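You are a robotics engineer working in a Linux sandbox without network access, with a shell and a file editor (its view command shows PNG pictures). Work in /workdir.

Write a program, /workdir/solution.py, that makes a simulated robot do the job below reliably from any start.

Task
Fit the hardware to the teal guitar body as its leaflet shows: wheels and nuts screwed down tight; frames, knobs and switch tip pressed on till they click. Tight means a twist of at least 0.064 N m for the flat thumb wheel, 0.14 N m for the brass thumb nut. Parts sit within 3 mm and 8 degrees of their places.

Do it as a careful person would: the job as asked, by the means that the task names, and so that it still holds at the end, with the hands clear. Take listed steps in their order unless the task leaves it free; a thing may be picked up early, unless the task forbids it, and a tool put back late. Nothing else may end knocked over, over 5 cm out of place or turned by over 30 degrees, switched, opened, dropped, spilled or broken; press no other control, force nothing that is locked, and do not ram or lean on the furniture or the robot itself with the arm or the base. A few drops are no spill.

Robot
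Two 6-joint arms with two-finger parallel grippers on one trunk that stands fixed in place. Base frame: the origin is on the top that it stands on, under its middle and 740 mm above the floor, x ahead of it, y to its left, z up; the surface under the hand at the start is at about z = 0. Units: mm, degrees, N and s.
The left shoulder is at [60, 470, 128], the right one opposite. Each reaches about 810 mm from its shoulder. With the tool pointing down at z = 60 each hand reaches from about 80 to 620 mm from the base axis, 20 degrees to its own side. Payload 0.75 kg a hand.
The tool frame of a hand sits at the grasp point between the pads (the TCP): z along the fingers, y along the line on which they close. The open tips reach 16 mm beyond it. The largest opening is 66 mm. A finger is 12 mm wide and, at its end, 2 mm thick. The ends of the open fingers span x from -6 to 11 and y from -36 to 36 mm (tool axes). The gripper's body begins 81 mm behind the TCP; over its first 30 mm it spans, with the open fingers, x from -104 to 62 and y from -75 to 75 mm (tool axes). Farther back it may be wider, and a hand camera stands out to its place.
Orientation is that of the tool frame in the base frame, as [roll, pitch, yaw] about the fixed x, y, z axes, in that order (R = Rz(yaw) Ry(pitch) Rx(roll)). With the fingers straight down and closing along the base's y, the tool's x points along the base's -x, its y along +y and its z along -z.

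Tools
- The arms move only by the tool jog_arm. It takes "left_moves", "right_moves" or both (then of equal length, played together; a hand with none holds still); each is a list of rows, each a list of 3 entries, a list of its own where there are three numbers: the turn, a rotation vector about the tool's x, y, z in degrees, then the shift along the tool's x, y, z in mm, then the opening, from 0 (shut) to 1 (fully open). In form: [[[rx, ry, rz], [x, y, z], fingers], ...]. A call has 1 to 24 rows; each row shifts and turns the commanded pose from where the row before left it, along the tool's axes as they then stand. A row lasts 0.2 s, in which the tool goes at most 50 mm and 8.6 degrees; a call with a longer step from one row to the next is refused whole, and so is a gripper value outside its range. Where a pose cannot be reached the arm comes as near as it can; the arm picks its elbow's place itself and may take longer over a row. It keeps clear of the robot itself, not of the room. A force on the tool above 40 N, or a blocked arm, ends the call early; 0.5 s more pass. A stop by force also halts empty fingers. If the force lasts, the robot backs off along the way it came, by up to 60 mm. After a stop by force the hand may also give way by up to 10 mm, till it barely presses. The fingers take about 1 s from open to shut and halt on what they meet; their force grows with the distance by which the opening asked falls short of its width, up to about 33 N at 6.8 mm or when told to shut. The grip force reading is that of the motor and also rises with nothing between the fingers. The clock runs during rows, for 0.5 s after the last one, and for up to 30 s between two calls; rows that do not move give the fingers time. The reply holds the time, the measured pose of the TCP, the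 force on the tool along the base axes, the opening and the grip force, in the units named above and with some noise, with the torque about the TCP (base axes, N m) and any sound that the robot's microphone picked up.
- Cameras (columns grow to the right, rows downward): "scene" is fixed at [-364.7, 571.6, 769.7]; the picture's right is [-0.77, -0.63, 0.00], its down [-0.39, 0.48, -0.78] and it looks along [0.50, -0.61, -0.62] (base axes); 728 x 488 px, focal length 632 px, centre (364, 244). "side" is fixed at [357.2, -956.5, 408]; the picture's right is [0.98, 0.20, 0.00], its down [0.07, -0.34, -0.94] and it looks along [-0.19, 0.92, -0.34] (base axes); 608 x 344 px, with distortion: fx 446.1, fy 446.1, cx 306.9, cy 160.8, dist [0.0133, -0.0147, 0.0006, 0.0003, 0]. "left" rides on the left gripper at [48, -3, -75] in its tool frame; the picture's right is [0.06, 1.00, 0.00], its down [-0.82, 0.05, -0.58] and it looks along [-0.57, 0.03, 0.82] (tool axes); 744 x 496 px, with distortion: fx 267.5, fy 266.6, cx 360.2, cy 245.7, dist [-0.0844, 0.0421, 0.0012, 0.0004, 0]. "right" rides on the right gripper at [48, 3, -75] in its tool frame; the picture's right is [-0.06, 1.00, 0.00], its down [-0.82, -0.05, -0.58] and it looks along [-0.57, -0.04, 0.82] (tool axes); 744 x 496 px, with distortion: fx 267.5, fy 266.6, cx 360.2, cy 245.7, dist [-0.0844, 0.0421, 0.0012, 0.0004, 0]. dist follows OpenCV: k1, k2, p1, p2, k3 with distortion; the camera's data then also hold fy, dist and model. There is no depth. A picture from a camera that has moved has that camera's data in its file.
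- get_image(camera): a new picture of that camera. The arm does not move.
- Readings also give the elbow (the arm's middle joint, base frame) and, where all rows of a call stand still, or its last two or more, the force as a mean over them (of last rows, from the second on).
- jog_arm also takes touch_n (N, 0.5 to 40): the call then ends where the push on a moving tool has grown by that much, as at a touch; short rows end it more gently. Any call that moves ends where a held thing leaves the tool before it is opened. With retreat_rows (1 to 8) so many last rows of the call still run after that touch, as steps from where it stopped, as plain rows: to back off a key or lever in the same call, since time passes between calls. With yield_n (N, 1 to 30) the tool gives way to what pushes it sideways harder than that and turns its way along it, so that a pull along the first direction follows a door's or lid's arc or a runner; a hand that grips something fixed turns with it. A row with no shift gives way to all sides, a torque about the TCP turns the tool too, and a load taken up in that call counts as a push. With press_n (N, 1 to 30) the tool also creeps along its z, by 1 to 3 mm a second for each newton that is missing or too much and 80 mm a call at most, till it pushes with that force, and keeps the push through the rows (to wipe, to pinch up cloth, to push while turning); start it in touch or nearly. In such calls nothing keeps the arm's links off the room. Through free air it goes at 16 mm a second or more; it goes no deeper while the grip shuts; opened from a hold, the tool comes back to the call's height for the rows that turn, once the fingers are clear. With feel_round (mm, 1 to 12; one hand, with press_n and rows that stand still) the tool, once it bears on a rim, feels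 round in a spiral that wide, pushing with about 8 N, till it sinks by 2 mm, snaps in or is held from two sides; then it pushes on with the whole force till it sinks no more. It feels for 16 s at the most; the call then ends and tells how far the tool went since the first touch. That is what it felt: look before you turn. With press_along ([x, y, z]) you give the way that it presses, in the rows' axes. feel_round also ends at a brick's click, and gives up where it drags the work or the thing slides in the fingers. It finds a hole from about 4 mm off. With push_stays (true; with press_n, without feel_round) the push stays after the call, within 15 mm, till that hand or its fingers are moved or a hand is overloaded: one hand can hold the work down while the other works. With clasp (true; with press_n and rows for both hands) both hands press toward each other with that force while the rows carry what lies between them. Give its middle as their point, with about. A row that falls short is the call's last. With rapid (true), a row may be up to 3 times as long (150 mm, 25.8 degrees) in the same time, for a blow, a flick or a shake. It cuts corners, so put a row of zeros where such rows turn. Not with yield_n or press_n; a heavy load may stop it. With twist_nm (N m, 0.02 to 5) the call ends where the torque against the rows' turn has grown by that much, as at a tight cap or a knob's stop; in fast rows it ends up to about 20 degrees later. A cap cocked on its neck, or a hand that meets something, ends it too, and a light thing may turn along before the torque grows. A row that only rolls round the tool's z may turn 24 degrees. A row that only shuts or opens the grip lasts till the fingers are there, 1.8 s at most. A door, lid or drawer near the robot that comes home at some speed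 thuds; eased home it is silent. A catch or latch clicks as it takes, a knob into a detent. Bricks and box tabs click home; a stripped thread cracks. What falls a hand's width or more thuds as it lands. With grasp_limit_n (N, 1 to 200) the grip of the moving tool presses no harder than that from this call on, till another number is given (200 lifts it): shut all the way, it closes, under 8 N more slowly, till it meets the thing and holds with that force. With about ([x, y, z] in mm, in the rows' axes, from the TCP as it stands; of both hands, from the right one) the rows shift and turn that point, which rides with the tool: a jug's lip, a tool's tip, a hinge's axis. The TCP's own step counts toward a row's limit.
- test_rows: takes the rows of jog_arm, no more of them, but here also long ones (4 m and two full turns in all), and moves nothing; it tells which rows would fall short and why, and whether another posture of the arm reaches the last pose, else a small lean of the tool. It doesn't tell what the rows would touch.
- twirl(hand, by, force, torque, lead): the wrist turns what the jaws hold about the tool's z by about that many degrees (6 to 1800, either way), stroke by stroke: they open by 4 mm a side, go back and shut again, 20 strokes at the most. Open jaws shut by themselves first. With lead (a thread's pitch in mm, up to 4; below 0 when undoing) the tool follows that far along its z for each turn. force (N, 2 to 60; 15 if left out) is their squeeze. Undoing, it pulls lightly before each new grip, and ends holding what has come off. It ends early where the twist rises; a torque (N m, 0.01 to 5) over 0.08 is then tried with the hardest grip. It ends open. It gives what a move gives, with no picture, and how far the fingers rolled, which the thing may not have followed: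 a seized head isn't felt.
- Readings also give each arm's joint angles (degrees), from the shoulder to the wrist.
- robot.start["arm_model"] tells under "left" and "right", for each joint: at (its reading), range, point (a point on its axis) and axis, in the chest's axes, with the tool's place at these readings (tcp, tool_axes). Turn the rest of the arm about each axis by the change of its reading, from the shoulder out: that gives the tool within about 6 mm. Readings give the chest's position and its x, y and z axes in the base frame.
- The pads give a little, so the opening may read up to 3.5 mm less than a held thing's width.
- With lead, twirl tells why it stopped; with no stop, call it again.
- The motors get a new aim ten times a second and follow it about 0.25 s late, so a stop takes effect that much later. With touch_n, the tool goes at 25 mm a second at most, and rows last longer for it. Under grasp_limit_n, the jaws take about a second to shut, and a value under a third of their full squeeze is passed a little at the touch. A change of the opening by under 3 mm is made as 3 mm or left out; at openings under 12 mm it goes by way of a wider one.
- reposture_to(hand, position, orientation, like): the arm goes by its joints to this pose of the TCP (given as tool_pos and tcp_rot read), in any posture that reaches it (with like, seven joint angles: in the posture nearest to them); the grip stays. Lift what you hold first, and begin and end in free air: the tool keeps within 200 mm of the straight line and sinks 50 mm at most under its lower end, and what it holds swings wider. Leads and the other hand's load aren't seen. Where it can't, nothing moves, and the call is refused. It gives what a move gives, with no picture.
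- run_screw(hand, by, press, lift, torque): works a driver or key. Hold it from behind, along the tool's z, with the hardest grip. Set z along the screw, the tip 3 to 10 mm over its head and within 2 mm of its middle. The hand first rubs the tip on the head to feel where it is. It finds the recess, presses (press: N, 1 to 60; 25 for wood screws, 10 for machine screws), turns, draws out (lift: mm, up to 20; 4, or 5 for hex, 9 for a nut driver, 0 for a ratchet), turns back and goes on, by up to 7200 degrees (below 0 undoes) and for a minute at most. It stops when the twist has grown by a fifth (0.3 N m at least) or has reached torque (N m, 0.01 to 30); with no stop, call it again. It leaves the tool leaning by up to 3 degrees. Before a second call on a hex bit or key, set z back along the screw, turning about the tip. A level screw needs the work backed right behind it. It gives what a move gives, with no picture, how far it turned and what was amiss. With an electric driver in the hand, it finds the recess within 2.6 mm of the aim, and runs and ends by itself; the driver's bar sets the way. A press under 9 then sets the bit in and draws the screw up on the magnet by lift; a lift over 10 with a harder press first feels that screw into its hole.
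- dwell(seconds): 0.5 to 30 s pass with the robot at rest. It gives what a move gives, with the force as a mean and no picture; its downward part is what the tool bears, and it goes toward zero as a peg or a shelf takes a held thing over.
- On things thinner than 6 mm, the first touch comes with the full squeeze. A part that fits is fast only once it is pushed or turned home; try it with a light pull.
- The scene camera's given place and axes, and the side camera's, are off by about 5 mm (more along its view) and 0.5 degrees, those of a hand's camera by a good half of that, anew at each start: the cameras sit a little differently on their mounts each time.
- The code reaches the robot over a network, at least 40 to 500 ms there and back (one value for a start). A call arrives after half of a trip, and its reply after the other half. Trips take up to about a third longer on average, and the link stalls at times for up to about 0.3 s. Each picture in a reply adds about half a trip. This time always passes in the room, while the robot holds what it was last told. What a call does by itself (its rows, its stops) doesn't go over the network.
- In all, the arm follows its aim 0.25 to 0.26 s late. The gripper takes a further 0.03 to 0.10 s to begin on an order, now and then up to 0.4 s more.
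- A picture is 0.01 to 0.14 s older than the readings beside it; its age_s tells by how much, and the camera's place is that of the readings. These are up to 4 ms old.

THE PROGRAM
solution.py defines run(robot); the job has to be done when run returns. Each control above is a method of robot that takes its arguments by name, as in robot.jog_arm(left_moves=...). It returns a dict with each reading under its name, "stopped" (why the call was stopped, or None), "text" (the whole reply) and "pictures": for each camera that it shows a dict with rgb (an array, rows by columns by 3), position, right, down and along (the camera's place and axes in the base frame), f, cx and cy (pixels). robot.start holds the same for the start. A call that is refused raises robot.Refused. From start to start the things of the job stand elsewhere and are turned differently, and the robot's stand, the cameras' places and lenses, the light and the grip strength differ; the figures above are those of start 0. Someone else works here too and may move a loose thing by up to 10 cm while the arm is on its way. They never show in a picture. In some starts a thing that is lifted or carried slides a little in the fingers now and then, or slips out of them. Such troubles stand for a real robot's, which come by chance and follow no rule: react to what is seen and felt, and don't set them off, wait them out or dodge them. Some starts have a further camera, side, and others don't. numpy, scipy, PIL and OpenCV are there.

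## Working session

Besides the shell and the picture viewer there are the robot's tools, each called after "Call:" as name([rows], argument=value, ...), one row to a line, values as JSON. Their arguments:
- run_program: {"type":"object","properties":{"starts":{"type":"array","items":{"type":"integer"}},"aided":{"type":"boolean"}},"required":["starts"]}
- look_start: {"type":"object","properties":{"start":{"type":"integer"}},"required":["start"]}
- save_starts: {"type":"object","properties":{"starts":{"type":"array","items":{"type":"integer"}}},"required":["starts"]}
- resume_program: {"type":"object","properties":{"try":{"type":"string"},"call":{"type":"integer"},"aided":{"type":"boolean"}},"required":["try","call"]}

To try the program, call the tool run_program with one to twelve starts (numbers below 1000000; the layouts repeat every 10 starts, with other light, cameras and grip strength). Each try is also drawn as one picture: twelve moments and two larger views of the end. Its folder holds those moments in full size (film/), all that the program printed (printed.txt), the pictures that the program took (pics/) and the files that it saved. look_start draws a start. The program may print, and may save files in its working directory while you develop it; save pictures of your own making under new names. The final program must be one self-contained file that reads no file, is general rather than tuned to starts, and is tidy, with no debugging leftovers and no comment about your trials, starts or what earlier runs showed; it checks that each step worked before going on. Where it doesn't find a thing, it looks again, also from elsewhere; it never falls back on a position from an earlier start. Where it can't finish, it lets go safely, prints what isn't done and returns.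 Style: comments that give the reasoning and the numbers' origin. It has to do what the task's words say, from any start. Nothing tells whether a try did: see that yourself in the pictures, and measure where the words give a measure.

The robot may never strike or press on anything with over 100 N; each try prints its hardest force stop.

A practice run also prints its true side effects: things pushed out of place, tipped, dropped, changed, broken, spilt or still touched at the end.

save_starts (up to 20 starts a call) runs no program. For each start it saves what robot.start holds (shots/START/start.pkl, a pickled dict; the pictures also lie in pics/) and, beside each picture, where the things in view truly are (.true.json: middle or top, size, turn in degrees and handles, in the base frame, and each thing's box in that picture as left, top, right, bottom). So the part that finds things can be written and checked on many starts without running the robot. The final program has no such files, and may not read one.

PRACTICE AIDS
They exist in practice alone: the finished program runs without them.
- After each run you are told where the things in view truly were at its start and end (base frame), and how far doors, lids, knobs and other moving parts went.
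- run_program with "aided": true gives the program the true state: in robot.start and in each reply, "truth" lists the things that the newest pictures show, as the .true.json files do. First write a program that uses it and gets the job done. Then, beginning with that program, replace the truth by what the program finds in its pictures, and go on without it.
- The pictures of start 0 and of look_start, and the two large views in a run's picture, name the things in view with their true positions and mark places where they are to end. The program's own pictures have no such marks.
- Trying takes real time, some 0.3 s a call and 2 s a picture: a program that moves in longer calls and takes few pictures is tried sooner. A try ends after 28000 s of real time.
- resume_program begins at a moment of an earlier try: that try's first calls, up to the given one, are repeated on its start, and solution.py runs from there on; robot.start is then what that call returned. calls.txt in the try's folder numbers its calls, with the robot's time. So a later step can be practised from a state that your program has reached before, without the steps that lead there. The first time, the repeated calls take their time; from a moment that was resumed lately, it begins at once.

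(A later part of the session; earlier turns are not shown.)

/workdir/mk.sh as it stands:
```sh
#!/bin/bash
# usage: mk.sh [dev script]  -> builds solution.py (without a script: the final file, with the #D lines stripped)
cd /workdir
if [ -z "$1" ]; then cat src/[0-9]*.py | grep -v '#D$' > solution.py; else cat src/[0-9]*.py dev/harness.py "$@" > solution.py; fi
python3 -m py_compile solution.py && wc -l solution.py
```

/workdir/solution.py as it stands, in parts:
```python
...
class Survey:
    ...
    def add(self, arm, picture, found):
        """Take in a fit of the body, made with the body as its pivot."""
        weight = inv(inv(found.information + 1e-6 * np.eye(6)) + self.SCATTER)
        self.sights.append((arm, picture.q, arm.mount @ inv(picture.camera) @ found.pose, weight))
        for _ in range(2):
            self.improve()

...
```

```bash
cd /workdir; cat src/6_plan.py
```

```text
# ---------------------------------------------------------------- room for the hand

def block(*ranges, step=20):
    axes = [np.linspace(a, b, int((b - a) / step) + 2) for a, b in ranges]
    return np.stack(np.meshgrid(*axes), -1).reshape(-1, 3)


# Behind the fingers (tool axes): their rail, the camera, the housing opposite it, the wrist.
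HAND_POINTS = np.vstack([block((-45, 62), (-75, 75), (-111, -81)), block((36, 62), (-15, 15), (-81, -68)),
                         block((-104, -45), (-25, 25), (-111, -84)),
                         block((-125, -45), (-25, 25), (-160, -111), step=28),
                         block((-35, 35), (-35, 35), (-235, -111), step=40)])


def finger_points(opening):
    """The fingers are wedges that widen all round from a tip of 9 by 2 mm."""
    return np.array([(x, side * (opening / 2 + y), 16.2 - s)
                     for s in (0, 4, 9, 15, 22, 30, 40, 52, 66, 82)
                     for x in np.linspace(-1 - 0.36 * s, 8 + 0.2 * s, 3)
                     for y in (0.1 * s, min(1.9 + 0.457 * s, 34)) for side in (-1, 1)])


def corner_points(shape):
    return np.vstack([rim[0] for solid in shape.solids for rim in (solid.top, solid.foot)])


def underside(kind, T):
    return apply(T, corner_points(kind.shape))[:, 2].min()


def middle(kind, T):
    return apply(T, (0, 0, kind.height / 2))


def columns(shape, T):
    """Height and plan outline of each of a shape's solids."""
    solids = [apply(T, np.vstack([solid.top[0], solid.foot[0]])) for solid in shape.solids]
    return [(p[:, 2].max(), cv2.convexHull(p[:, :2].astype(np.float32))[:, 0]) for p in solids]


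class Terrain:
    """A height map of all that the hand has to stay above.

    Nothing on the bench overhangs, so from a pose that is clear the way straight up is too.
    """

    CELL, CORNER, SIZE = 2.0, np.array([-300, -900]), (600, 900)

    def __init__(self, columns):
        heights = np.zeros(self.SIZE, np.float32)
        for height, outline in sorted(columns, key=lambda column: column[0]):
            cv2.fillPoly(heights, [self.cells(np.asarray(outline))[:, ::-1].copy()], float(height))
        # Things are grown by 2 mm for the fingers, which the camera guides, and by 10 mm for the rest.
        self.heights, self.near, self.wide = heights, self.grown(heights, 2), self.grown(heights, 10)

    def grown(self, heights, radius):
        n = 2 * int(radius / self.CELL) + 1
        return cv2.dilate(heights, cv2.getStructuringElement(cv2.MORPH_ELLIPSE, (n, n)))

    def cells(self, points):
        cells = np.round((points[..., :2] - self.CORNER) / self.CELL).astype(np.int32)
        return cells.clip(0, np.array(self.SIZE, np.int32) - 1)

    def at(self, heights, points):
        cells = self.cells(np.asarray(points))
        return heights[cells[..., 0], cells[..., 1]]

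    def offers(self, floor):
        """A map of where there is something to lie on at this height, give or take 10 mm sideways."""
        return self.grown((np.abs(self.heights - floor) < 2.5).astype(np.uint8), 10) > 0

    def room(self, heights, poses, points):
        """For each of an array of poses, the least height of its points over a map."""
        rooms = []
        for some in np.array_split(poses, len(poses) // 500 + 1):
            placed = points @ some[:, :3, :3].transpose(0, 2, 1) + some[:, None, :3, 3]
            rooms.append((placed[..., 2] - self.at(heights, placed)).min(1))
        return np.concatenate(rooms)


def raised(poses, heights):
    poses = poses.copy()
    poses[..., 2, 3] += heights
    return poses


def strain(arm, tools, rise=0):
    """How ill each of an array of poses suits the arm; infinite if it, or rise above it, is out of reach.

    Small steps are coarse with the elbow stretched or the wrist straight, and with the elbow
    folded the hand is close to the arm's own foot.
    """
    q = arm.angles(raised(tools, rise)) / DEG
    cost = ((55 - q[:, 2]).clip(0) / 22) ** 2 + ((35 - q[:, 4]).clip(0) / 15) ** 2
    cost += ((q[:, 2] - 135).clip(0) / 15) ** 2
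    cost += (q[:, 5] / 400) ** 2 + ((np.abs(q[:, 0]) - 68).clip(0) / 6) ** 2
    reached = arm.reaches(tools, 3 * DEG) & arm.reaches(raised(tools, rise), 3 * DEG)
    return np.where(reached, cost, np.inf)


def effort(arm, terrain, kind, tools, opening, rise):
    """The cost of working at each of an array of tool poses, and how far to stay above it.

    A slanting hand sees less well from where its camera is, and a crowded one may touch things.
    The fingertips keep 2.5 mm over what a part lies on, as they sink a little on shutting and
    would bear in its stead; a thin part leaves less room for that.
    """
    clearance = min(2.5, (kind.height - 2.5) / 2.6)
    cost, lift = np.full(len(tools), np.inf), np.zeros(len(tools))
    some = (tools[:, 2, 2] < -np.cos(58 * DEG)) & (np.abs(tools[:, 2, 1]) < np.sin(37 * DEG))
    cost[some] = strain(arm, tools[some], rise)
    some = np.isfinite(cost)
    T, fingers = tools[some], finger_points(opening)
    lift[some] = (clearance - terrain.room(terrain.near, T, fingers)).clip(0)
    crowding = (-1.5 - terrain.room(terrain.wide, T, fingers)).clip(0, 8)
    headroom = terrain.room(terrain.wide, T, HAND_POINTS) + lift[some]
    slant, roll = np.arccos((-T[:, 2, 2]).clip(-1, 1)) / DEG, np.arcsin(T[:, 2, 1]) / DEG
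    cost[some] += ((slant / 25) ** 2 + (roll / 10) ** 2 + (-T[:, 2, 0]).clip(0)
                   + lift[some] / 10 + (lift[some] - MOST_LIFT).clip(0) ** 2 + crowding / 8
                   + ((20 - headroom).clip(0) / 12) ** 2 + np.where(headroom < 6, np.inf, 0))
    return cost, lift


@lru_cache(None)
def grips(kind):
    """Tool poses in a part's axes: jaws across its width, at all slants about the closing line."""
    sides = (1, -1) if kind.spins == 1 else (1,)
    return np.array([shift(z=kind.grip) @ turn(2, side * np.pi / 2) @ turn(1, pitch * DEG)
                     @ DOWN @ shift(*-PAD)
                     for side in sides for pitch in range(-180, 180, 5)])


# By how much the jaws are wider than a part: to take it, to let it go, and at the least.
OPEN_GAP, RELEASE_GAP, SHUT_GAP = 14, 9, 3
PICK_RISE = 40      # from this far above its grip the camera finds a part
HOVERS = (32, 18, 9)   # from these heights over its place the camera guides a held part
MOST_LIFT = 3.5     # any higher than its grip, the pads would hardly cover a part
# A part that lies at start is taken at the tool pose pick, with the jaws open to opening and a
# width of span between them.  purpose is "fit", "regrip" or "shove"; it is put down at goal.
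Transfer = namedtuple("Transfer", "cost arm start pick opening span goal purpose")


class Holds:
    """The ways to hold a part that lies at T: a row for each grip, a column for each of its spins."""

    def __init__(self, arm, terrain, kind, T, gap=OPEN_GAP, rise=PICK_RISE):
        self.kind, self.parts = kind, spun(kind, T)
        cost, lift = effort(arm, terrain, kind, self.tools.reshape(-1, 4, 4), kind.width + gap, rise)
        cost[lift > MOST_LIFT] = np.inf
        self.cost, self.lift = (a.reshape(-1, kind.spins).astype(np.float32) for a in (cost, lift))

    @property
    def tools(self):
        return self.parts[None] @ grips(self.kind)[:, None]


def transfer(kind, picks, places, purpose):
    """The best arm and grip, from each arm's holds where the part is and where it is to be."""
    totals = {arm: picks[arm].cost.min(1) + places[arm].cost.min(1) for arm in picks}
    arm = min(totals, key=lambda arm: totals[arm].min())
    here, there, grip = picks[arm], places[arm], totals[arm].argmin()
    i, j = here.cost[grip].argmin(), there.cost[grip].argmin()
    pick = shift(z=max(here.lift[grip, i], there.lift[grip, j])) @ here.parts[i] @ grips(kind)[grip]
    return Transfer(totals[arm][grip], arm, here.parts[i], pick,
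                    min(kind.width + OPEN_GAP, FULL_OPENING), kind.width, there.parts[j], purpose)


def spun(kind, T):
    """The pose T turned in every way that leaves the part the same."""
    return np.array([T @ turn(2, 2 * np.pi * i / kind.spins) for i in range(kind.spins)])


def lying(kind):
    return shift(z=kind.width / 2) @ turn(0, np.pi / 2) @ shift(z=-kind.height / 2)


def free_spots(terrain, kind):
    """Poses on the bare bench in which a part may be put down for a new grip."""
    yaws = np.arange(0, 2 * np.pi / kind.spins, 30 * DEG)
    rests = [turn(2, yaw) for yaw in yaws]
    if kind.spins == ROUND and kind.height > kind.width / 2:
        rests += [turn(2, yaw) @ lying(kind) for yaw in np.arange(12) * 30 * DEG]
    spots = np.array([shift(x + 330, y) @ rest for x, y in grid((180, 60), (420, 60)) for rest in rests])
    return spots[terrain.room(terrain.wide, spots, corner_points(kind.shape) * 1.3) > -3]


def onward_costs(stops, places):
    """The cost of the way to a part's place from each of many spots, by way of up to two others."""
    def by_grip(holds):
        return np.concatenate([each.cost.min(1) for each in holds.values()])

    costs, from_hand = np.array([by_grip(holds) for holds in stops]), by_grip(places)
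    for _ in range(3):
        from_spot = (costs + from_hand).min(1)
        from_hand = np.minimum(from_hand, (costs + from_spot[:, None]).min(0) + DETOUR)
    return from_spot


def plan(arms, bench, part, step):
    """The next transfer of a part toward a step's place: straight there, or to a spot for a new grip."""
    kind, terrain, goal = part.kind, bench.terrain(without=part), bench.seat(step)

    def each(T, *options):
        return {arm: Holds(arm, terrain, kind, T, *options) for arm in arms}

    picks, places = each(part.pose), each(goal, SHUT_GAP, step.entry - step.seat + HOVERS[0])
    # The hand has to turn about a thread's axis, and a part twists out of a slanting grip when pressed.
    steepest = {"screw": 2, "press": 22, None: 90}[step.finish] * DEG
    for arm in arms:
        places[arm].cost[places[arm].tools[..., 2, 2] > -np.cos(steepest)] = np.inf
        if kind is SWITCH_RING and RING_RACK in bench.racks and part.pose[2, 3] > BOARD + 4:
            # The ribs under the ring reach its rim, and jaws that caught them would lift the whole
            # rack.  They leave the most room for jaws that close across the rack.
            picks[arm].cost[:] += 30 * (picks[arm].tools[..., :3, 1] @ bench.racks[RING_RACK][:3, 0]) ** 2
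    stops = None
    for _ in range(30):
        best = transfer(kind, picks, places, "fit")
        if best.cost > DETOUR + 1 and any(np.isfinite(here.cost).any() for here in picks.values()):
            stops = stops or [each(spot) for spot in free_spots(terrain, kind)]
            for holds, onward in zip(stops, onward_costs(stops, places)):
                first = transfer(kind, picks, holds, "regrip")
                if first.cost + DETOUR + onward < best.cost:
                    best = first._replace(cost=first.cost + DETOUR + onward)
        if not np.isfinite(best.cost) or best.arm.allows(best.pick):
            return best
        # The robot itself is in the way, so all holds within 12 degrees of this one are dropped.
        here = picks[best.arm]
        here.cost[(here.tools[..., :3, :3] * best.pick[:3, :3]).sum((2, 3)) > 1 + 2 * np.cos(12 * DEG)] = np.inf
    return best._replace(cost=np.inf)


def pinches(kind, T):
    """Rough grips on a part, askew or off its middle: their cost, tool poses, opening and span."""
    z = max(apply(T, (0, 0, kind.grip))[2], middle(kind, T)[2])
    pieces = [kind.shape] + [Shape([bar]) for bar in kind.shape.solids if kind is CREAM_FRAME]
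    slants = np.array([turn(2, flip) @ turn(1, pitch * DEG) @ DOWN @ shift(*-PAD)
                       for flip in (0, np.pi) for pitch in range(-55, 56, 5)])
    for piece in pieces:
        centre, size, angle = cv2.minAreaRect(apply(T, corner_points(piece))[:, :2].astype(np.float32))
        for yaw, (length, span) in ((angle, size), (angle + 90, size[::-1])):
            # Jaws that shut askew turn the part square; a finger is 14 mm wide where it meets it.
            for askew in np.array([0, -18, 18, -27, 27, -35, 35, -45, 45, -55, 55]) * DEG:
                opening = span / np.cos(askew) + 14 * abs(np.tan(askew)) + RELEASE_GAP
                for along in (0, -0.25, 0.25, -0.4, 0.4) if length > 40 else (0, -0.25, 0.25):
                    if opening <= FULL_OPENING:
                        at = standing(*centre, z, yaw * DEG) @ shift(along * length) @ turn(2, askew)
                        yield 8 * askew ** 2 + 4 * abs(along), at @ slants, opening, span


def plan_shove(arms, bench, part):
    """For a part that no proper grip fits: pinch it and draw it across the bench to a better spot."""
    kind, terrain, start = part.kind, bench.terrain(without=part), part.pose
    options = []
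    for price, tools, opening, span in pinches(kind, start):
        for arm in arms:
            cost, lift = effort(arm, terrain, kind, tools, opening, PICK_RISE)
            options += [Transfer(price + cost[i], arm, start, raised(tools[i], lift[i]), opening, span, None, "shove")
                        for i in np.nonzero(np.isfinite(cost) & (lift < MOST_LIFT))[0]]
    rims, spots = corner_points(kind.shape), []
    for step in grid((140, 20), (140, 20), (0, 1)):
        way = np.array([shift(*s * step) @ start for s in np.linspace(0.15, 1, 18)])
        if (30 < norm(step) < 150 and terrain.room(terrain.near, way, rims).min() > -3
                and terrain.room(terrain.wide, way[-1:], rims)[0] > -3):
            ease = min(Holds(arm, terrain, kind, way[-1]).cost.min() for arm in arms)
            spots.append((min(ease, 60 - step[0] / 10) + norm(step) / 50, step))
    spots.sort(key=lambda spot: spot[0])
    for option in sorted(options, key=lambda option: option.cost)[:300:5]:
        for _, step in spots if option.arm.allows(option.pick) else []:
            way = np.array([shift(*s * step) @ option.pick for s in np.linspace(0, 1, 12)])
            cost, lift = effort(option.arm, terrain, kind, way, option.opening, PICK_RISE)
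            if np.isfinite(cost).all() and lift.max() < MOST_LIFT and option.arm.allows(way[-1]):
                return option._replace(goal=shift(*step) @ start)
    return None


DETOUR = 3.0                    # the cost of putting a part down and taking it up again
TRAVEL_HEIGHT = 90              # 20 mm over the tallest of the guitar's hardware
SIGHT = np.array([-0.33, 0, 0.944])   # tool axes; toward the part of the picture that the fingers leave free


def viewpoint(arm, terrain, point, distance, yaw, pitch=0.0):
    """A tool pose from which the camera sees the point, as near as may be to a yaw and pitch."""
    turns = grid((180 * DEG, 15 * DEG), (40 * DEG, 10 * DEG))
    tools = np.array([turn(2, yaw + a) @ turn(1, pitch + b) @ DOWN for a, b in turns])
    tools[:, :3, 3] = point - tools[:, :3, :3] @ (arm.mount[:3, 3] + distance * SIGHT)
    cost = strain(arm, tools) / 4 + ((turns / (40 * DEG, 20 * DEG)) ** 2).sum(1)
    room = terrain.room(terrain.wide, tools, np.vstack([HAND_POINTS, finger_points(arm.opening)]))
    cost[room < 25] = np.inf
    for i in np.argsort(cost)[:12]:
        if np.isfinite(cost[i]) and arm.allows(tools[i]):
            return tools[i]
    raise NoWay("the camera cannot get to see it")


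def parking(arm):
    """Out of the other hand's way and clear of the work, near to where the hands start."""
    return standing(300, 380 * np.sign(arm.shoulder[1]), 220) @ DOWN


def travel(arm, terrain, T, load=np.zeros((0, 3))):
    """Go up, swing over and come down at T.  load has the points of a held part, in tool axes."""
    points = np.vstack([finger_points(arm.opening), load])
    margin = np.array([0, 2, 6, 2, 4, 0]) * DEG

    def overhead(P):
        lack = max(TRAVEL_HEIGHT - apply(P, np.vstack([points, HAND_POINTS]))[:, 2].min(), 0)
        options = raised(np.array([P] * 11), np.linspace(lack, 0, 11))
        return options[np.argmax(np.r_[arm.reaches(options[:-1], margin), True])]

    up, over = overhead(arm.tool), overhead(T)
    first, last, park = arm.inverse(np.array([up, over, parking(arm)]))
    midway = arm.forward((first + last) / 2)
    # Near the leaflet there may be no room for the hand to roll; at its parking place there is.
    aside = [arm.forward(np.r_[park[:5], q[5]]) for q in (first, last)]
    for stops in ([], [shift(z=40) @ midway], [shift(z=90) @ midway], [parking(arm)], aside):
        q = arm.inverse(np.array([up] + stops + [over]))
        way = np.array([arm.forward(p) for a, b in zip(q, q[1:]) for p in np.linspace(a, b, 30)])
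        room = np.minimum(terrain.room(terrain.wide, way, points), terrain.room(terrain.wide, way, HAND_POINTS))
        if room.min() > min(12, room[0] - 1, room[-1] - 1) and all(arm.reaches(P) for P in stops):
            arm.follow(arm.line(up, 30) + stops + [over] + arm.line(T, 30, over))
            return
    raise NoWay("the hand has no clear way")
```

```bash
cd /workdir; cat src/4_vision.py
```

```text
# ---------------------------------------------------------------- pictures

# Straight edges of one finger (start and end; tool axes, y counted from the fingertip's face).
FINGER_EDGES = np.array([
    [(7.9, 0.0, 16.28), (-0.88, -0.05, 16.22)], [(-1.35, 0.08, 15.36), (-25.45, 6.71, -51.95)],
    [(8.64, 1.61, 17.22), (18.67, 25.1, -34.39)], [(9.71, 7.21, -42.16), (6.06, 3.48, -18.22)],
    [(10.55, 6.88, -42.96), (17.04, 7.93, -49.88)], [(9.11, 8.28, -54.92), (-5.6, 7.38, -55.4)],
    [(25.19, 14.99, -43.3), (25.47, 20.58, -43.11)]])
# Two rings of points that together cover a finger as its camera sees it.
FINGER_COVER = [
    [(8, 0, 16.3), (8.5, 1.9, 16.3), (18.7, 25.1, -34.4), (25.2, 23, -43.2), (26, 30, -44),
     (30, 30, -54), (22, 34, -66), (-20, 30, -76), (-34, 9, -76), (-25.5, 6.7, -52), (-1.1, 0, 16.2)],
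    [(25.2, 8, -43.2), (25.4, 26, -43.2), (22, 26, -60), (22, 8, -60)]]
EDGE_MIN = 0.015   # wood grain and shadow rims stay below this contrast per pixel


def lookup(image, uv):
    """An image's values at any array of (column, row) positions."""
    flat = np.asarray(uv, np.float32).reshape(-1, 2)
    rows = -(-len(flat) // 1024)    # remap wants a 2-D array of moderate size
    grid = np.zeros((max(rows, 1) * 1024, 2), np.float32)
    grid[:len(flat)] = flat
    values = cv2.remap(image, grid.reshape(-1, 1024, 2), None, cv2.INTER_LINEAR,
                       borderMode=cv2.BORDER_REPLICATE)
    return values.reshape(-1, *image.shape[2:])[:len(flat)].reshape(uv.shape[:-1] + image.shape[2:])


class Picture:
    """A camera picture with the pose from which it was taken."""

    def __init__(self, data, camera=None):
        self.lens = data
        u, _, v = np.linalg.svd(np.array([data["right"], data["down"], data["along"]]).T)
        self.told = pose(u @ v, data["position"])
        self.camera = self.told if camera is None else camera
        self.free = np.zeros(data["rgb"].shape[:2], np.uint8)   # 255 where no finger is in the way
        self.free[4:-4, 4:-4] = 255

    def blurred(self, sigma):
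        return cv2.GaussianBlur(self.lens["rgb"].astype(np.float32), (0, 0), sigma)

    @cached_property
    def fine(self):
        return self.blurred(0.7)

    @cached_property
    def soft(self):
        return self.blurred(3.0)

    @cached_property
    def grain(self):
        """The slope that the sensor's noise alone makes, which in the dark would pass for edges."""
        fine = self.blurred(0.7)
        return 2.5 * np.median(np.abs(fine - cv2.GaussianBlur(fine, (0, 0), 1.2)).mean(2))

    def window(self, points, margin=40):
        """The piece of the picture round some points, which is quicker to work on than the whole."""
        uv, lens = self.pixels(points), self.lens
        left, top = (uv.min(0) - margin).clip(0).astype(int)
        right, bottom = (uv.max(0) + margin).astype(int)
        area = np.s_[top:bottom, left:right]
        piece = Picture(dict(lens, rgb=lens["rgb"][area], cx=lens["cx"] - left, cy=lens["cy"] - top),
                        self.camera)
        piece.grain, piece.free = self.grain, self.free[area]
        return piece

    def project(self, points):
        """Pixels of points given in the camera's axes."""
        lens = self.lens
        x, y = (points[..., i] / np.maximum(points[..., 2], 1e-3) for i in (0, 1))
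        k1, k2, p1, p2, k3 = lens.get("dist", np.zeros(5))
        r = np.minimum(x * x + y * y, 9.0)
        s = 1 + r * (k1 + r * (k2 + r * k3))
        u = x * s + 2 * p1 * x * y + p2 * (r + 2 * x * x)
        v = y * s + p1 * (r + 2 * y * y) + 2 * p2 * x * y
        return np.stack([lens["f"] * u + lens["cx"], lens.get("fy", lens["f"]) * v + lens["cy"]],
                        -1).clip(-5000, 5000)

    def pixels(self, points):
        return self.project(apply(inv(self.camera), points))

    def shows(self, uv):
        return lookup(self.free, uv) > 252

    def mask_fingers(self, mount, width):
        for ring in FINGER_COVER:
            ring = np.array(ring) + (0, width / 2, 0)
            ring = np.vstack([np.linspace(a, b, 6) for a, b in zip(ring, np.roll(ring, -1, 0))])
            for side in (-1, 1):
                points = apply(inv(mount), ring * (1, side, 1))
                points[:, 2] = np.maximum(points[:, 2], norm(points[:, :2], axis=1) / 2.5)
                polygon = [self.project(points).round().astype(np.int32)]
                cv2.fillPoly(self.free, polygon, 0)
                cv2.polylines(self.free, polygon, True, 0, 6)

    def across(self, points, directions):
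        """Pixels of edge points (camera axes), and the picture's directions across the edges."""
        uv = self.project(points)
        t = self.project(points + 0.2 * directions) - uv
        t /= norm(t, axis=1)[:, None] + 1e-9
        return uv, np.c_[t[:, 1], -t[:, 0]]

    def find_edges(self, uv, normals, reach):
        """Distance along each normal to the likeliest edge within reach, and its contrast.

        Contrast is what the fine picture's slope has over the soft one's: that keeps the
        sharp rims of things and drops the rims of shadows.  It is taken relative to the
        brightness, as black parts often lie in the hand's own shadow.
        """
        steps = np.arange(-reach - 1.5, reach + 1.51, 0.5)
        line = uv[:, None] + steps[None, :, None] * normals[:, None]
        aside = np.c_[-normals[:, 1], normals[:, 0]][:, None]
        fine = sum(lookup(self.fine, line + k * aside) for k in (-1, 0, 1)) / 3
        soft = lookup(self.soft, line)
        slope, soft_slope = (norm(a[:, 4:] - a[:, :-4], axis=2) / 2 for a in (fine, soft))
        contrast = (slope - soft_slope - self.grain) / (np.minimum(soft[:, 2:-2].mean(2), 70) + 12)
        before, here, after = slope[:, :-2], slope[:, 1:-1], slope[:, 2:]
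        contrast = np.maximum(contrast[:, 1:-1], 0) * ((here >= before) & (here >= after))
        steps = steps[3:-3]
        merit = contrast / (contrast + 0.08) * np.exp(-0.5 * (steps / (0.8 * reach)) ** 2)
        best = np.arange(len(uv)), merit.argmax(1)
        peak = 0.25 * (before - after)[best] / np.minimum((before - 2 * here + after)[best], -1e-6)
        return steps[best[1]] + peak.clip(-0.5, 0.5), contrast[best]

    @cached_property
    def edge_field(self):
        """Edge contrast with doubled direction angle, so that crossing edges cancel."""
        terms = []
        for image in (self.fine, self.soft):
            gx, gy = (cv2.Sobel(image, -1, *d, scale=1 / 8) for d in ((1, 0), (0, 1)))
            terms.append([cv2.transform(a, np.ones((1, 3))) for a in (gx * gx, gy * gy, gx * gy)])
        (xx, yy, xy), (soft_xx, soft_yy, _) = terms
        contrast = np.maximum(np.sqrt(xx + yy) - np.sqrt(soft_xx + soft_yy) - self.grain, 0)
        contrast /= np.minimum(self.soft.mean(2), 70) + 12
        weight = contrast / (contrast + 0.06) / (xx + yy + 1e-6) * (self.free > 0)
        return np.dstack([(xx - yy) * weight, 2 * xy * weight])

    def edge_rays(self):
        """For each pixel on an edge: the rays to its two ends (base axes), and its strength."""
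        field, lens = self.edge_field, self.lens
        strength, angle = norm(field, axis=2), np.arctan2(field[..., 1], field[..., 0]) / 2
        slopes = [(3000 * strength * f(angle)).astype(np.int16) for f in (np.cos, np.sin)]
        at = np.nonzero(cv2.Canny(*slopes, 950, 1300, L2gradient=True))
        half = 0.5 * np.c_[-np.sin(angle[at]), np.cos(angle[at])]
        uv = np.stack([np.c_[at[1], at[0]] + side * half for side in (-1, 1)], 1)
        matrix = np.array([[lens["f"], 0, lens["cx"]], [0, lens["fy"], lens["cy"]], [0, 0, 1]])
        rays = cv2.undistortPoints(uv.reshape(-1, 1, 2), matrix, np.array(lens["dist"], float))
        rays = np.dstack([rays.reshape(-1, 2, 2), np.ones((len(uv), 2))])
        return rays @ self.camera[:3, :3].T, strength[at]


Fit = namedtuple("Fit", "pose support count information")


def visible_edges(picture, shape, T, others=()):
    """The shape's edge points (its own axes) that the picture can show, with their directions.

    others are (shape, pose) of things that may stand in the way.
    """
    eye = picture.camera[:3, 3]
    points, directions = shape.contour(apply(inv(T), eye))
    seen = apply(inv(picture.camera) @ T, points)
    keep = (seen[:, 2] > 15) & picture.shows(picture.project(seen))
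    points, directions = points[keep], directions[keep]
    for other, place in others:
        keep = ~other.hides(apply(inv(place) @ T, points), apply(inv(place), eye), 1.2)
        points, directions = points[keep], directions[keep]
    return points, directions


def fit(pictures, shape, start, spread, others=(), reaches=(4, 3, 2, 1.5), pivot=None, prior=None):
    """Move a shape from the pose start till its edges lie on the edges in the pictures.

    spread is the doubt (3 shifts, 3 turns) in the pose prior, in the axes of pivot.  Support
    is the share of the shape's visible edge points that found an edge within a pixel.
    """
    prior = start if prior is None else prior
    pivot = prior if pivot is None else pivot
    T, weights = start, 1 / np.asarray(spread, float) ** 2
    for reach in reaches:
        jacobians, misses, trusts = [np.zeros((0, 6))], [np.zeros(0)], [np.zeros(0)]
        for picture in pictures:
            points, directions = visible_edges(picture, shape, T, others)
            to_camera = inv(picture.camera) @ T
            seen = apply(to_camera, points)
            uv, normals = picture.across(seen, directions @ to_camera[:3, :3].T)
            miss, contrast = picture.find_edges(uv, normals, reach)
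            axes = (inv(picture.camera) @ pivot)[:3, :3].T
            rate = np.stack([((picture.project(seen + 0.01 * a) - uv) * normals).sum(1)
                             for a in axes], 1) / 0.01
            jacobians.append(np.c_[rate, np.cross(apply(inv(pivot) @ T, points), rate)])
            misses.append(miss)
            trusts.append((contrast > EDGE_MIN) * contrast / (contrast + 0.04))
        J, miss, trust = np.vstack(jacobians), np.concatenate(misses), np.concatenate(trusts)
        moved, step = to_vector(inv(pivot) @ T @ inv(prior) @ pivot), np.zeros(6)
        for _ in range(4):
            # Neighbouring points err alike, so each counts as good to 1 px only.
            w = trust / (1 + ((miss - J @ step) / (0.35 * reach)) ** 2)
            information = J.T @ (w[:, None] * J)
            step = np.linalg.solve(information + np.diag(weights), J.T @ (w * miss) - weights * moved)
        T = pivot @ from_vector(step) @ inv(pivot) @ T
    hits = (trust > 0) & (np.abs(miss - J @ step) < 1.0)
    return Fit(T, hits.sum() / max(len(hits), 1), len(hits), information)


def grid(*ranges):
    """All combinations of steps, from (half width, step) for each axis."""
    axes = [np.arange(-int(half / step), int(half / step) + 1) * step for half, step in ranges]
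    return np.stack(np.meshgrid(*axes, indexing="ij"), -1).reshape(-1, len(axes))


def search(pictures, shape, poses, offsets, blur=1.0, keep=3):
    """The best distinct placements among the poses shifted by the offsets (base axes)."""
    fields = [cv2.GaussianBlur(picture.edge_field, (0, 0), blur) for picture in pictures]
    found = []
    for T in poses:
        score = np.zeros(len(offsets))
        for picture, field in zip(pictures, fields):
            points, directions = shape.contour(apply(inv(T), picture.camera[:3, 3]))
            every = max(1, len(points) // 70)
            to_camera = inv(picture.camera) @ T
            seen = apply(to_camera, points[::every])
            _, n = picture.across(seen, directions[::every] @ to_camera[:3, :3].T)
            uv = picture.project(seen[None] + (offsets @ picture.camera[:3, :3])[:, None])
            wanted = np.c_[n[:, 0] ** 2 - n[:, 1] ** 2, 2 * n[:, 0] * n[:, 1]]
            score += (lookup(field, uv) * wanted).sum(2).mean(1)
        for _ in range(keep):
            best = score.argmax()
            found.append((score[best], shift(*offsets[best]) @ T))
            score[norm(offsets - offsets[best], axis=1) < 3] = -1
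    chosen = []
    for _, T in sorted(found, key=lambda f: -f[0]):
        steps = [to_vector(inv(other) @ T) for other in chosen]
        if all(norm(s[:3]) > 2.5 or norm(s[3:]) > 8 * DEG for s in steps):
            chosen.append(T)
        if len(chosen) == keep:
            break
    return chosen


class Fingers:
    """Both fingers' edges, as a shape in the tool's axes."""

    def __init__(self, width):
        lines = [(np.linspace(0.15, 0.85, n)[:, None] * (b - a) + a + (0, width / 2, 0),
                  np.tile((b - a) / norm(b - a), (n, 1)))
                 for (a, b), n in zip(FINGER_EDGES, (8, 24, 18, 6, 5, 6, 5))]
        self.lines = [np.vstack([a, a * (1, -1, 1)]) for a in map(np.vstack, zip(*lines))]

    def contour(self, eye):
        return self.lines


def find_mount(data, told, width):
    """The camera's true pose on its hand, from where the open fingers show in a picture."""
    picture, fingers = Picture(data, told), Fingers(width)
    spread = [2.5] * 3 + [0.25 * DEG] * 3
    fits = [fit([picture], fingers, T, spread, reaches=(6, 4, 3, 2, 1.5), prior=np.eye(4),
                pivot=shift(*told[:3, 3]))
            for T in search([picture], fingers, [np.eye(4)], grid(*[(7, 0.7)] * 3), blur=2.0)]
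    best = max(fits, key=lambda f: f.support)
    return inv(best.pose) @ told, best.support


def tealness(red, green, blue):
    """1 for the body's lacquer, 0 for wood, steel and all else."""
    return ((np.minimum(green, blue + 0.15 * green) - red) / (green + 15) / 0.25).clip(0, 1)


def search_body(picture):
    """The body's rough pose: its outline has teal on the inside and none outside."""
    teal = cv2.GaussianBlur((tealness(*cv2.split(picture.soft)) - 0.4) * (picture.free > 0), (0, 0), 2)
    floor = np.c_[grid((480, 4), (480, 4)), np.full(241 * 241, BODY_HEIGHT)] + (330, 0, 0)
    seen = apply(inv(picture.camera), floor)
    plan = (lookup(teal, picture.project(seen)) * (seen[:, 2] > 30)).reshape(241, 241)
    found = []
    for yaw in np.arange(-40, 41, 2.5) * DEG:
        ring = apply(turn(2, yaw), body_outline(6.0)[0])[:, 1::-1] / 4 + 70
        inside = cv2.fillPoly(np.zeros((141, 141), np.float32), [ring.round().astype(np.int32)], 1)
        pattern = 2 * inside - cv2.dilate(inside, np.ones((13, 13)))
        score = cv2.filter2D(plan.astype(np.float32), -1, pattern, borderType=cv2.BORDER_CONSTANT)
        found.append((score.max(), standing(*floor[score.argmax()], yaw)))
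    return max(found, key=lambda f: f[0])[1]
```

```bash
cd /workdir; ./mk.sh; python3 -m pyflakes solution.py 2>&1 | head; awk 'length>110 {print FILENAME":"FNR": "length": "$0}' src/*.py | grep -v '#D$'; grep -n "note(\|crop(\|keep(\|truth" solution.py; python3 - <<'E'
import ast,re,collections
s=open('/workdir/solution.py').read(); t=ast.parse(s)
names=set()
for n in ast.walk(t):
    if isinstance(n,(ast.FunctionDef,ast.ClassDef)): names.add(n.name)
    if isinstance(n,ast.Attribute) and isinstance(n.ctx,ast.Store): names.add(n.attr)
for n in t.body:
    if isinstance(n,ast.Assign):
        for x in ast.walk(n):
            if isinstance(x,ast.Name) and isinstance(x.ctx,ast.Store): names.add(x.id)
loads=collections.Counter()
for n in ast.walk(t):
    if isinstance(n,ast.Name) and isinstance(n.ctx,ast.Load): loads[n.id]+=1
    if isinstance(n,ast.Attribute) and isinstance(n.ctx,ast.Load): loads[n.attr]+=1
print('unused',[n for n in names if not loads[n]])
# unused locals / args
for f in ast.walk(t):
    if isinstance(f,ast.FunctionDef):
        st={x.id for x in ast.walk(f) if isinstance(x,ast.Name) and isinstance(x.ctx,ast.Store)}|{a.arg for a in f.args.args}
        ld={x.id for x in ast.walk(f) if isinstance(x,ast.Name) and isinstance(x.ctx,ast.Load)}
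        u=st-ld-{'_','self'}
        if u: print(f.name,u)
E
cat dev/all.py dev/harness.py
```

```text
2299 solution.py
python3.13: No module named pyflakes
src/2_shapes.py:29: 113:     """1 if the eye looks down on a level face, -1 if up; 0 if it sees the face as one line, within 5 degrees."""
src/6_plan.py:230: 112:         here.cost[(here.tools[..., :3, :3] * best.pick[:3, :3]).sum((2, 3)) > 1 + 2 * np.cos(12 * DEG)] = np.inf
src/6_plan.py:259: 118:             options += [Transfer(price + cost[i], arm, start, raised(tools[i], lift[i]), opening, span, None, "shove")
src/6_plan.py:320: 112:         room = np.minimum(terrain.room(terrain.wide, way, points), terrain.room(terrain.wide, way, HAND_POINTS))
src/7_find.py:65: 112:             score = sum(cv2.filter2D(a, -1, b, borderType=cv2.BORDER_CONSTANT) for a, b in zip(planes, pattern))
src/7_find.py:77: 112:             if len(chosen) < count and all(norm(at - other) > 9 or abs(wrap(yaw - turned)) > 0.45 * period > 1.5
src/7_find.py:187: 111:             found = fit([picture], kind.shape, P, (4, 4, 1.2, tilt, tilt, spin), pivot=shift(*middle(kind, P)))
src/7_find.py:287: 113:         octagon = 110 * np.c_[np.cos((np.arange(8) + 0.5) * np.pi / 4), np.sin((np.arange(8) + 0.5) * np.pi / 4)]
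src/7_find.py:320: 113:             found.append(((depth + 15) * np.tan(CARD_SLOPE), apply(self.card, np.c_[strip, np.zeros(4)])[:, :2]))
src/7_find.py:326: 120:         best = max((fit(pictures, CARD, T, (20, 20, 2, 0.003, 0.003, 0.1), pivot=shift(*T[:3, 3]), reaches=(8, 5, 3, 2))
src/8_job.py:75: 115:         survey = Survey(self.arms, search_body(Picture(self.robot.get_image(camera="scene")["pictures"]["scene"])))
src/8_job.py:92: 116:             card_views += self.view(arm, (survey.body[0, 3] + 240, 90 * side, 90), 330, -20 * DEG * side, -35 * DEG)
src/8_job.py:261: 115:         cost, _ = effort(self.arm, self.bench.terrain(), kind, goals @ inv(self.grip), kind.width + SHUT_GAP, rise)
src/8_job.py:275: 113:             goal = self.suiting([shift(*T[:2, 3], -underside(kind, hanging)) @ hanging for T in free], PICK_RISE)
src/8_job.py:372: 111:         """Take hold of a part on its post, from straight above; on a thread, turned back for a full stroke."""
src/8_job.py:374: 115:         seat = over_seat(step, step.rest if self.thread is None else step.seat + max(self.thread, 0) / (2 * np.pi))
src/8_job.py:386: 111:             costs = {arm: strain(arm, tools, 25) + np.abs(arm.angles(tools)[:, 5] - roll) for arm in self.arms}
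src/8_job.py:510: 113:         if not self.placed and self.lost is not None and norm(self.lost[:2] - self.bench.seat(step)[:2, 3]) < 25:
unused ['__init__']
contour {'eye'}
find_rack {'fits'}
put_down {'sunk'}
def main(robot):
    job = Job(robot)
    try: job.run()
    finally:
        if job.bench: pickle.dump((job.bench.body, [(a.side, a.offsets, a.mount) for a in job.arms]), open('cal.pkl', 'wb'))
run = dev(main)


# ================================================================ DEV ONLY
import pickle, time, traceback, os
np.set_printoptions(precision=2, suppress=True, linewidth=220)
class Spy:
    def __init__(s, robot):
        s._r = robot; s.start = robot.start; s.Refused = robot.Refused; s.log = []; s.n = 0; s.truth = {}; s.notes = open('notes.txt', 'w')
        s.take(robot.start)
    def take(s, r):
        s.last_truth = r.get('truth')
    def __getattr__(s, name):
        f = getattr(s._r, name)
        def g(**k):
            t = time.time()
            try: r = f(**k)
            except s.Refused as e:
                s.n += 1; note('REFUSED', name, e); raise
            s.n += 1
            if name == 'get_image': s.take(r)
            s.log.append((s.n, name, k, {a: b for a, b in r.items() if a != 'pictures'} if isinstance(r, dict) else r))
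            if name != 'get_image' and 'every row is in reach' not in r['text']:
                txt = r['text'] if isinstance(r, dict) else str(r)
                ex = [l for l in txt.split('\n') if l and not l.startswith(('left_', 'right_', 'chest', 'clock', 'stops so far')) and 'joints allow' not in l]
                if ex or r.get('stopped'): note('  <', name if name != 'jog_arm' else '', *(f'{a}={np.round(b, 2) if a != "hand" else b}' for a, b in k.items() if not a.endswith('moves')), short(' | '.join(ex) or str(r.get('stopped'))))
            return r
        return g
SPY = None
def short(t):
    for a, b in (('; the commanded pose is now the measured one', ' [cmd=meas]'), ("; the commanded pose now lies on the row's line, as far along as the tool got", ' [cmd on line]'), ('stopped in row', 'row'), (' (right hand)', ''), (' (left hand)', ''), ('tool went since the first touch', 'went'), ('the force on the tool changed by as much as was asked', 'touch'), ('the torque grew by the amount asked', 'twist'), ('it sank and bears again, or is held from two sides', 'sank')): t = t.replace(a, b)
    return t[:400]
def note(*a):
    print(f'[{SPY.n}]' if SPY else '', *a, file=SPY.notes if SPY else None, flush=True)
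def fmt(T):
    return '(%.1f %.1f %.1f|%.1f %.1f %.1f)' % (*T[:3, 3], *Rotation.from_matrix(T[:3, :3]).as_euler('xyz', degrees=True))
def fv(T):
    v = to_vector(T); return '(%.2f %.2f %.2f|%.2f %.2f %.2f)' % (*v[:3], *(v[3:] / DEG))
def overlay(picture, items, name, zoom=2, crop=None):
    im = (255 * (picture.lens['rgb'] / 255.) ** .7).astype(np.uint8)[:, :, ::-1]
    im = cv2.resize(im, None, fx=zoom, fy=zoom, interpolation=cv2.INTER_CUBIC)
    for k, (shape, T) in enumerate(items):
        pts, _ = visible_edges(picture, shape, T, [it for j, it in enumerate(items) if j != k and hasattr(it[0], 'hides')])
        for u, v in (picture.pixels(apply(T, pts)) + .5) * zoom - .5:
            cv2.circle(im, (int(u * 8), int(v * 8)), 6, [(0, 0, 255), (255, 0, 255), (0, 255, 0), (255, 128, 0)][k % 4], -1, cv2.LINE_AA, 3)
    if crop: im = im[crop[1] * zoom:crop[3] * zoom, crop[0] * zoom:crop[2] * zoom]
    cv2.putText(im, str(name), (4, 16), 0, .55, (0, 255, 255), 1)
    if name: cv2.imwrite(f'o_{SPY.n if SPY else 0:04d}_{name}.jpg', im, [1, 88])
    return im
KEPT = []
def keep(picture, tag='', **extra):
    KEPT.append(dict(n=SPY.n, tag=tag, data=picture.lens, camera=picture.camera, tool=getattr(picture, 'tool', None), q=getattr(picture, 'q', None), free=np.packbits(picture.free > 0), truth=SPY.last_truth, **extra))
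def dev(main):
    def run(robot):
        global SPY
        SPY = Spy(robot); t = time.time(); c = time.process_time()
        try: main(SPY)
        except Exception: note(traceback.format_exc()); print(traceback.format_exc()[-700:])
        finally:
            note('real %.0f cpu %.0f' % (time.time() - t, time.process_time() - c))
            pickle.dump(SPY.log, open('log.pkl', 'wb')); pickle.dump(KEPT, open('kept.pkl', 'wb'))
    return run

def crop(p, items, at, name, size=360, **extra):
    keep(p, name, **extra); r = max(75, 1.25 * np.abs(p.pixels(apply(items[0][1], corner_points(items[0][0]))) - p.pixels(np.array([at]))).max()) if items else 110
    uv = p.pixels(np.array([at]))[0]; z = size / 2 / r
    M = np.array([[z, 0, z * (r - uv[0])], [0, z, z * (r - uv[1])]])
    im = cv2.warpAffine((255 * (p.lens['rgb'] / 255) ** .7).astype(np.uint8)[:, :, ::-1], M, (size, size), flags=cv2.INTER_CUBIC)
    for k, (shape, T) in enumerate(items[:2]):
        pts, _ = visible_edges(p, shape, T, [it for j, it in enumerate(items) if j != k])
        for u, v in p.pixels(apply(T, pts)) @ M[:, :2].T + M[:, 2]: cv2.circle(im, (int(u * 8), int(v * 8)), 6, [(0, 0, 255), (255, 0, 255)][k], -1, cv2.LINE_AA, 3)
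    cv2.putText(im, f'{SPY.n} {name}', (3, 14), 0, .5, (0, 255, 255), 1); cv2.imwrite(f'c_{SPY.n:04d}.jpg', im, [1, 90])
def truth_of(kind, T=None):
    ts = [t for t in SPY.log[-1][3].get('truth') or SPY.last_truth or [] if kind.name.split()[-1] == t['name'].split()[-1]]
    if T is not None: ts = sorted(ts, key=lambda t: norm(np.array(t['centre'][:2]) - T[:2, 3]))[:1]
    return ' '.join(f"T{t['centre'][:2]} yaw {t['yaw']} tilt {t['tilt']} z {t['foot_top_z']}" for t in ts)
```

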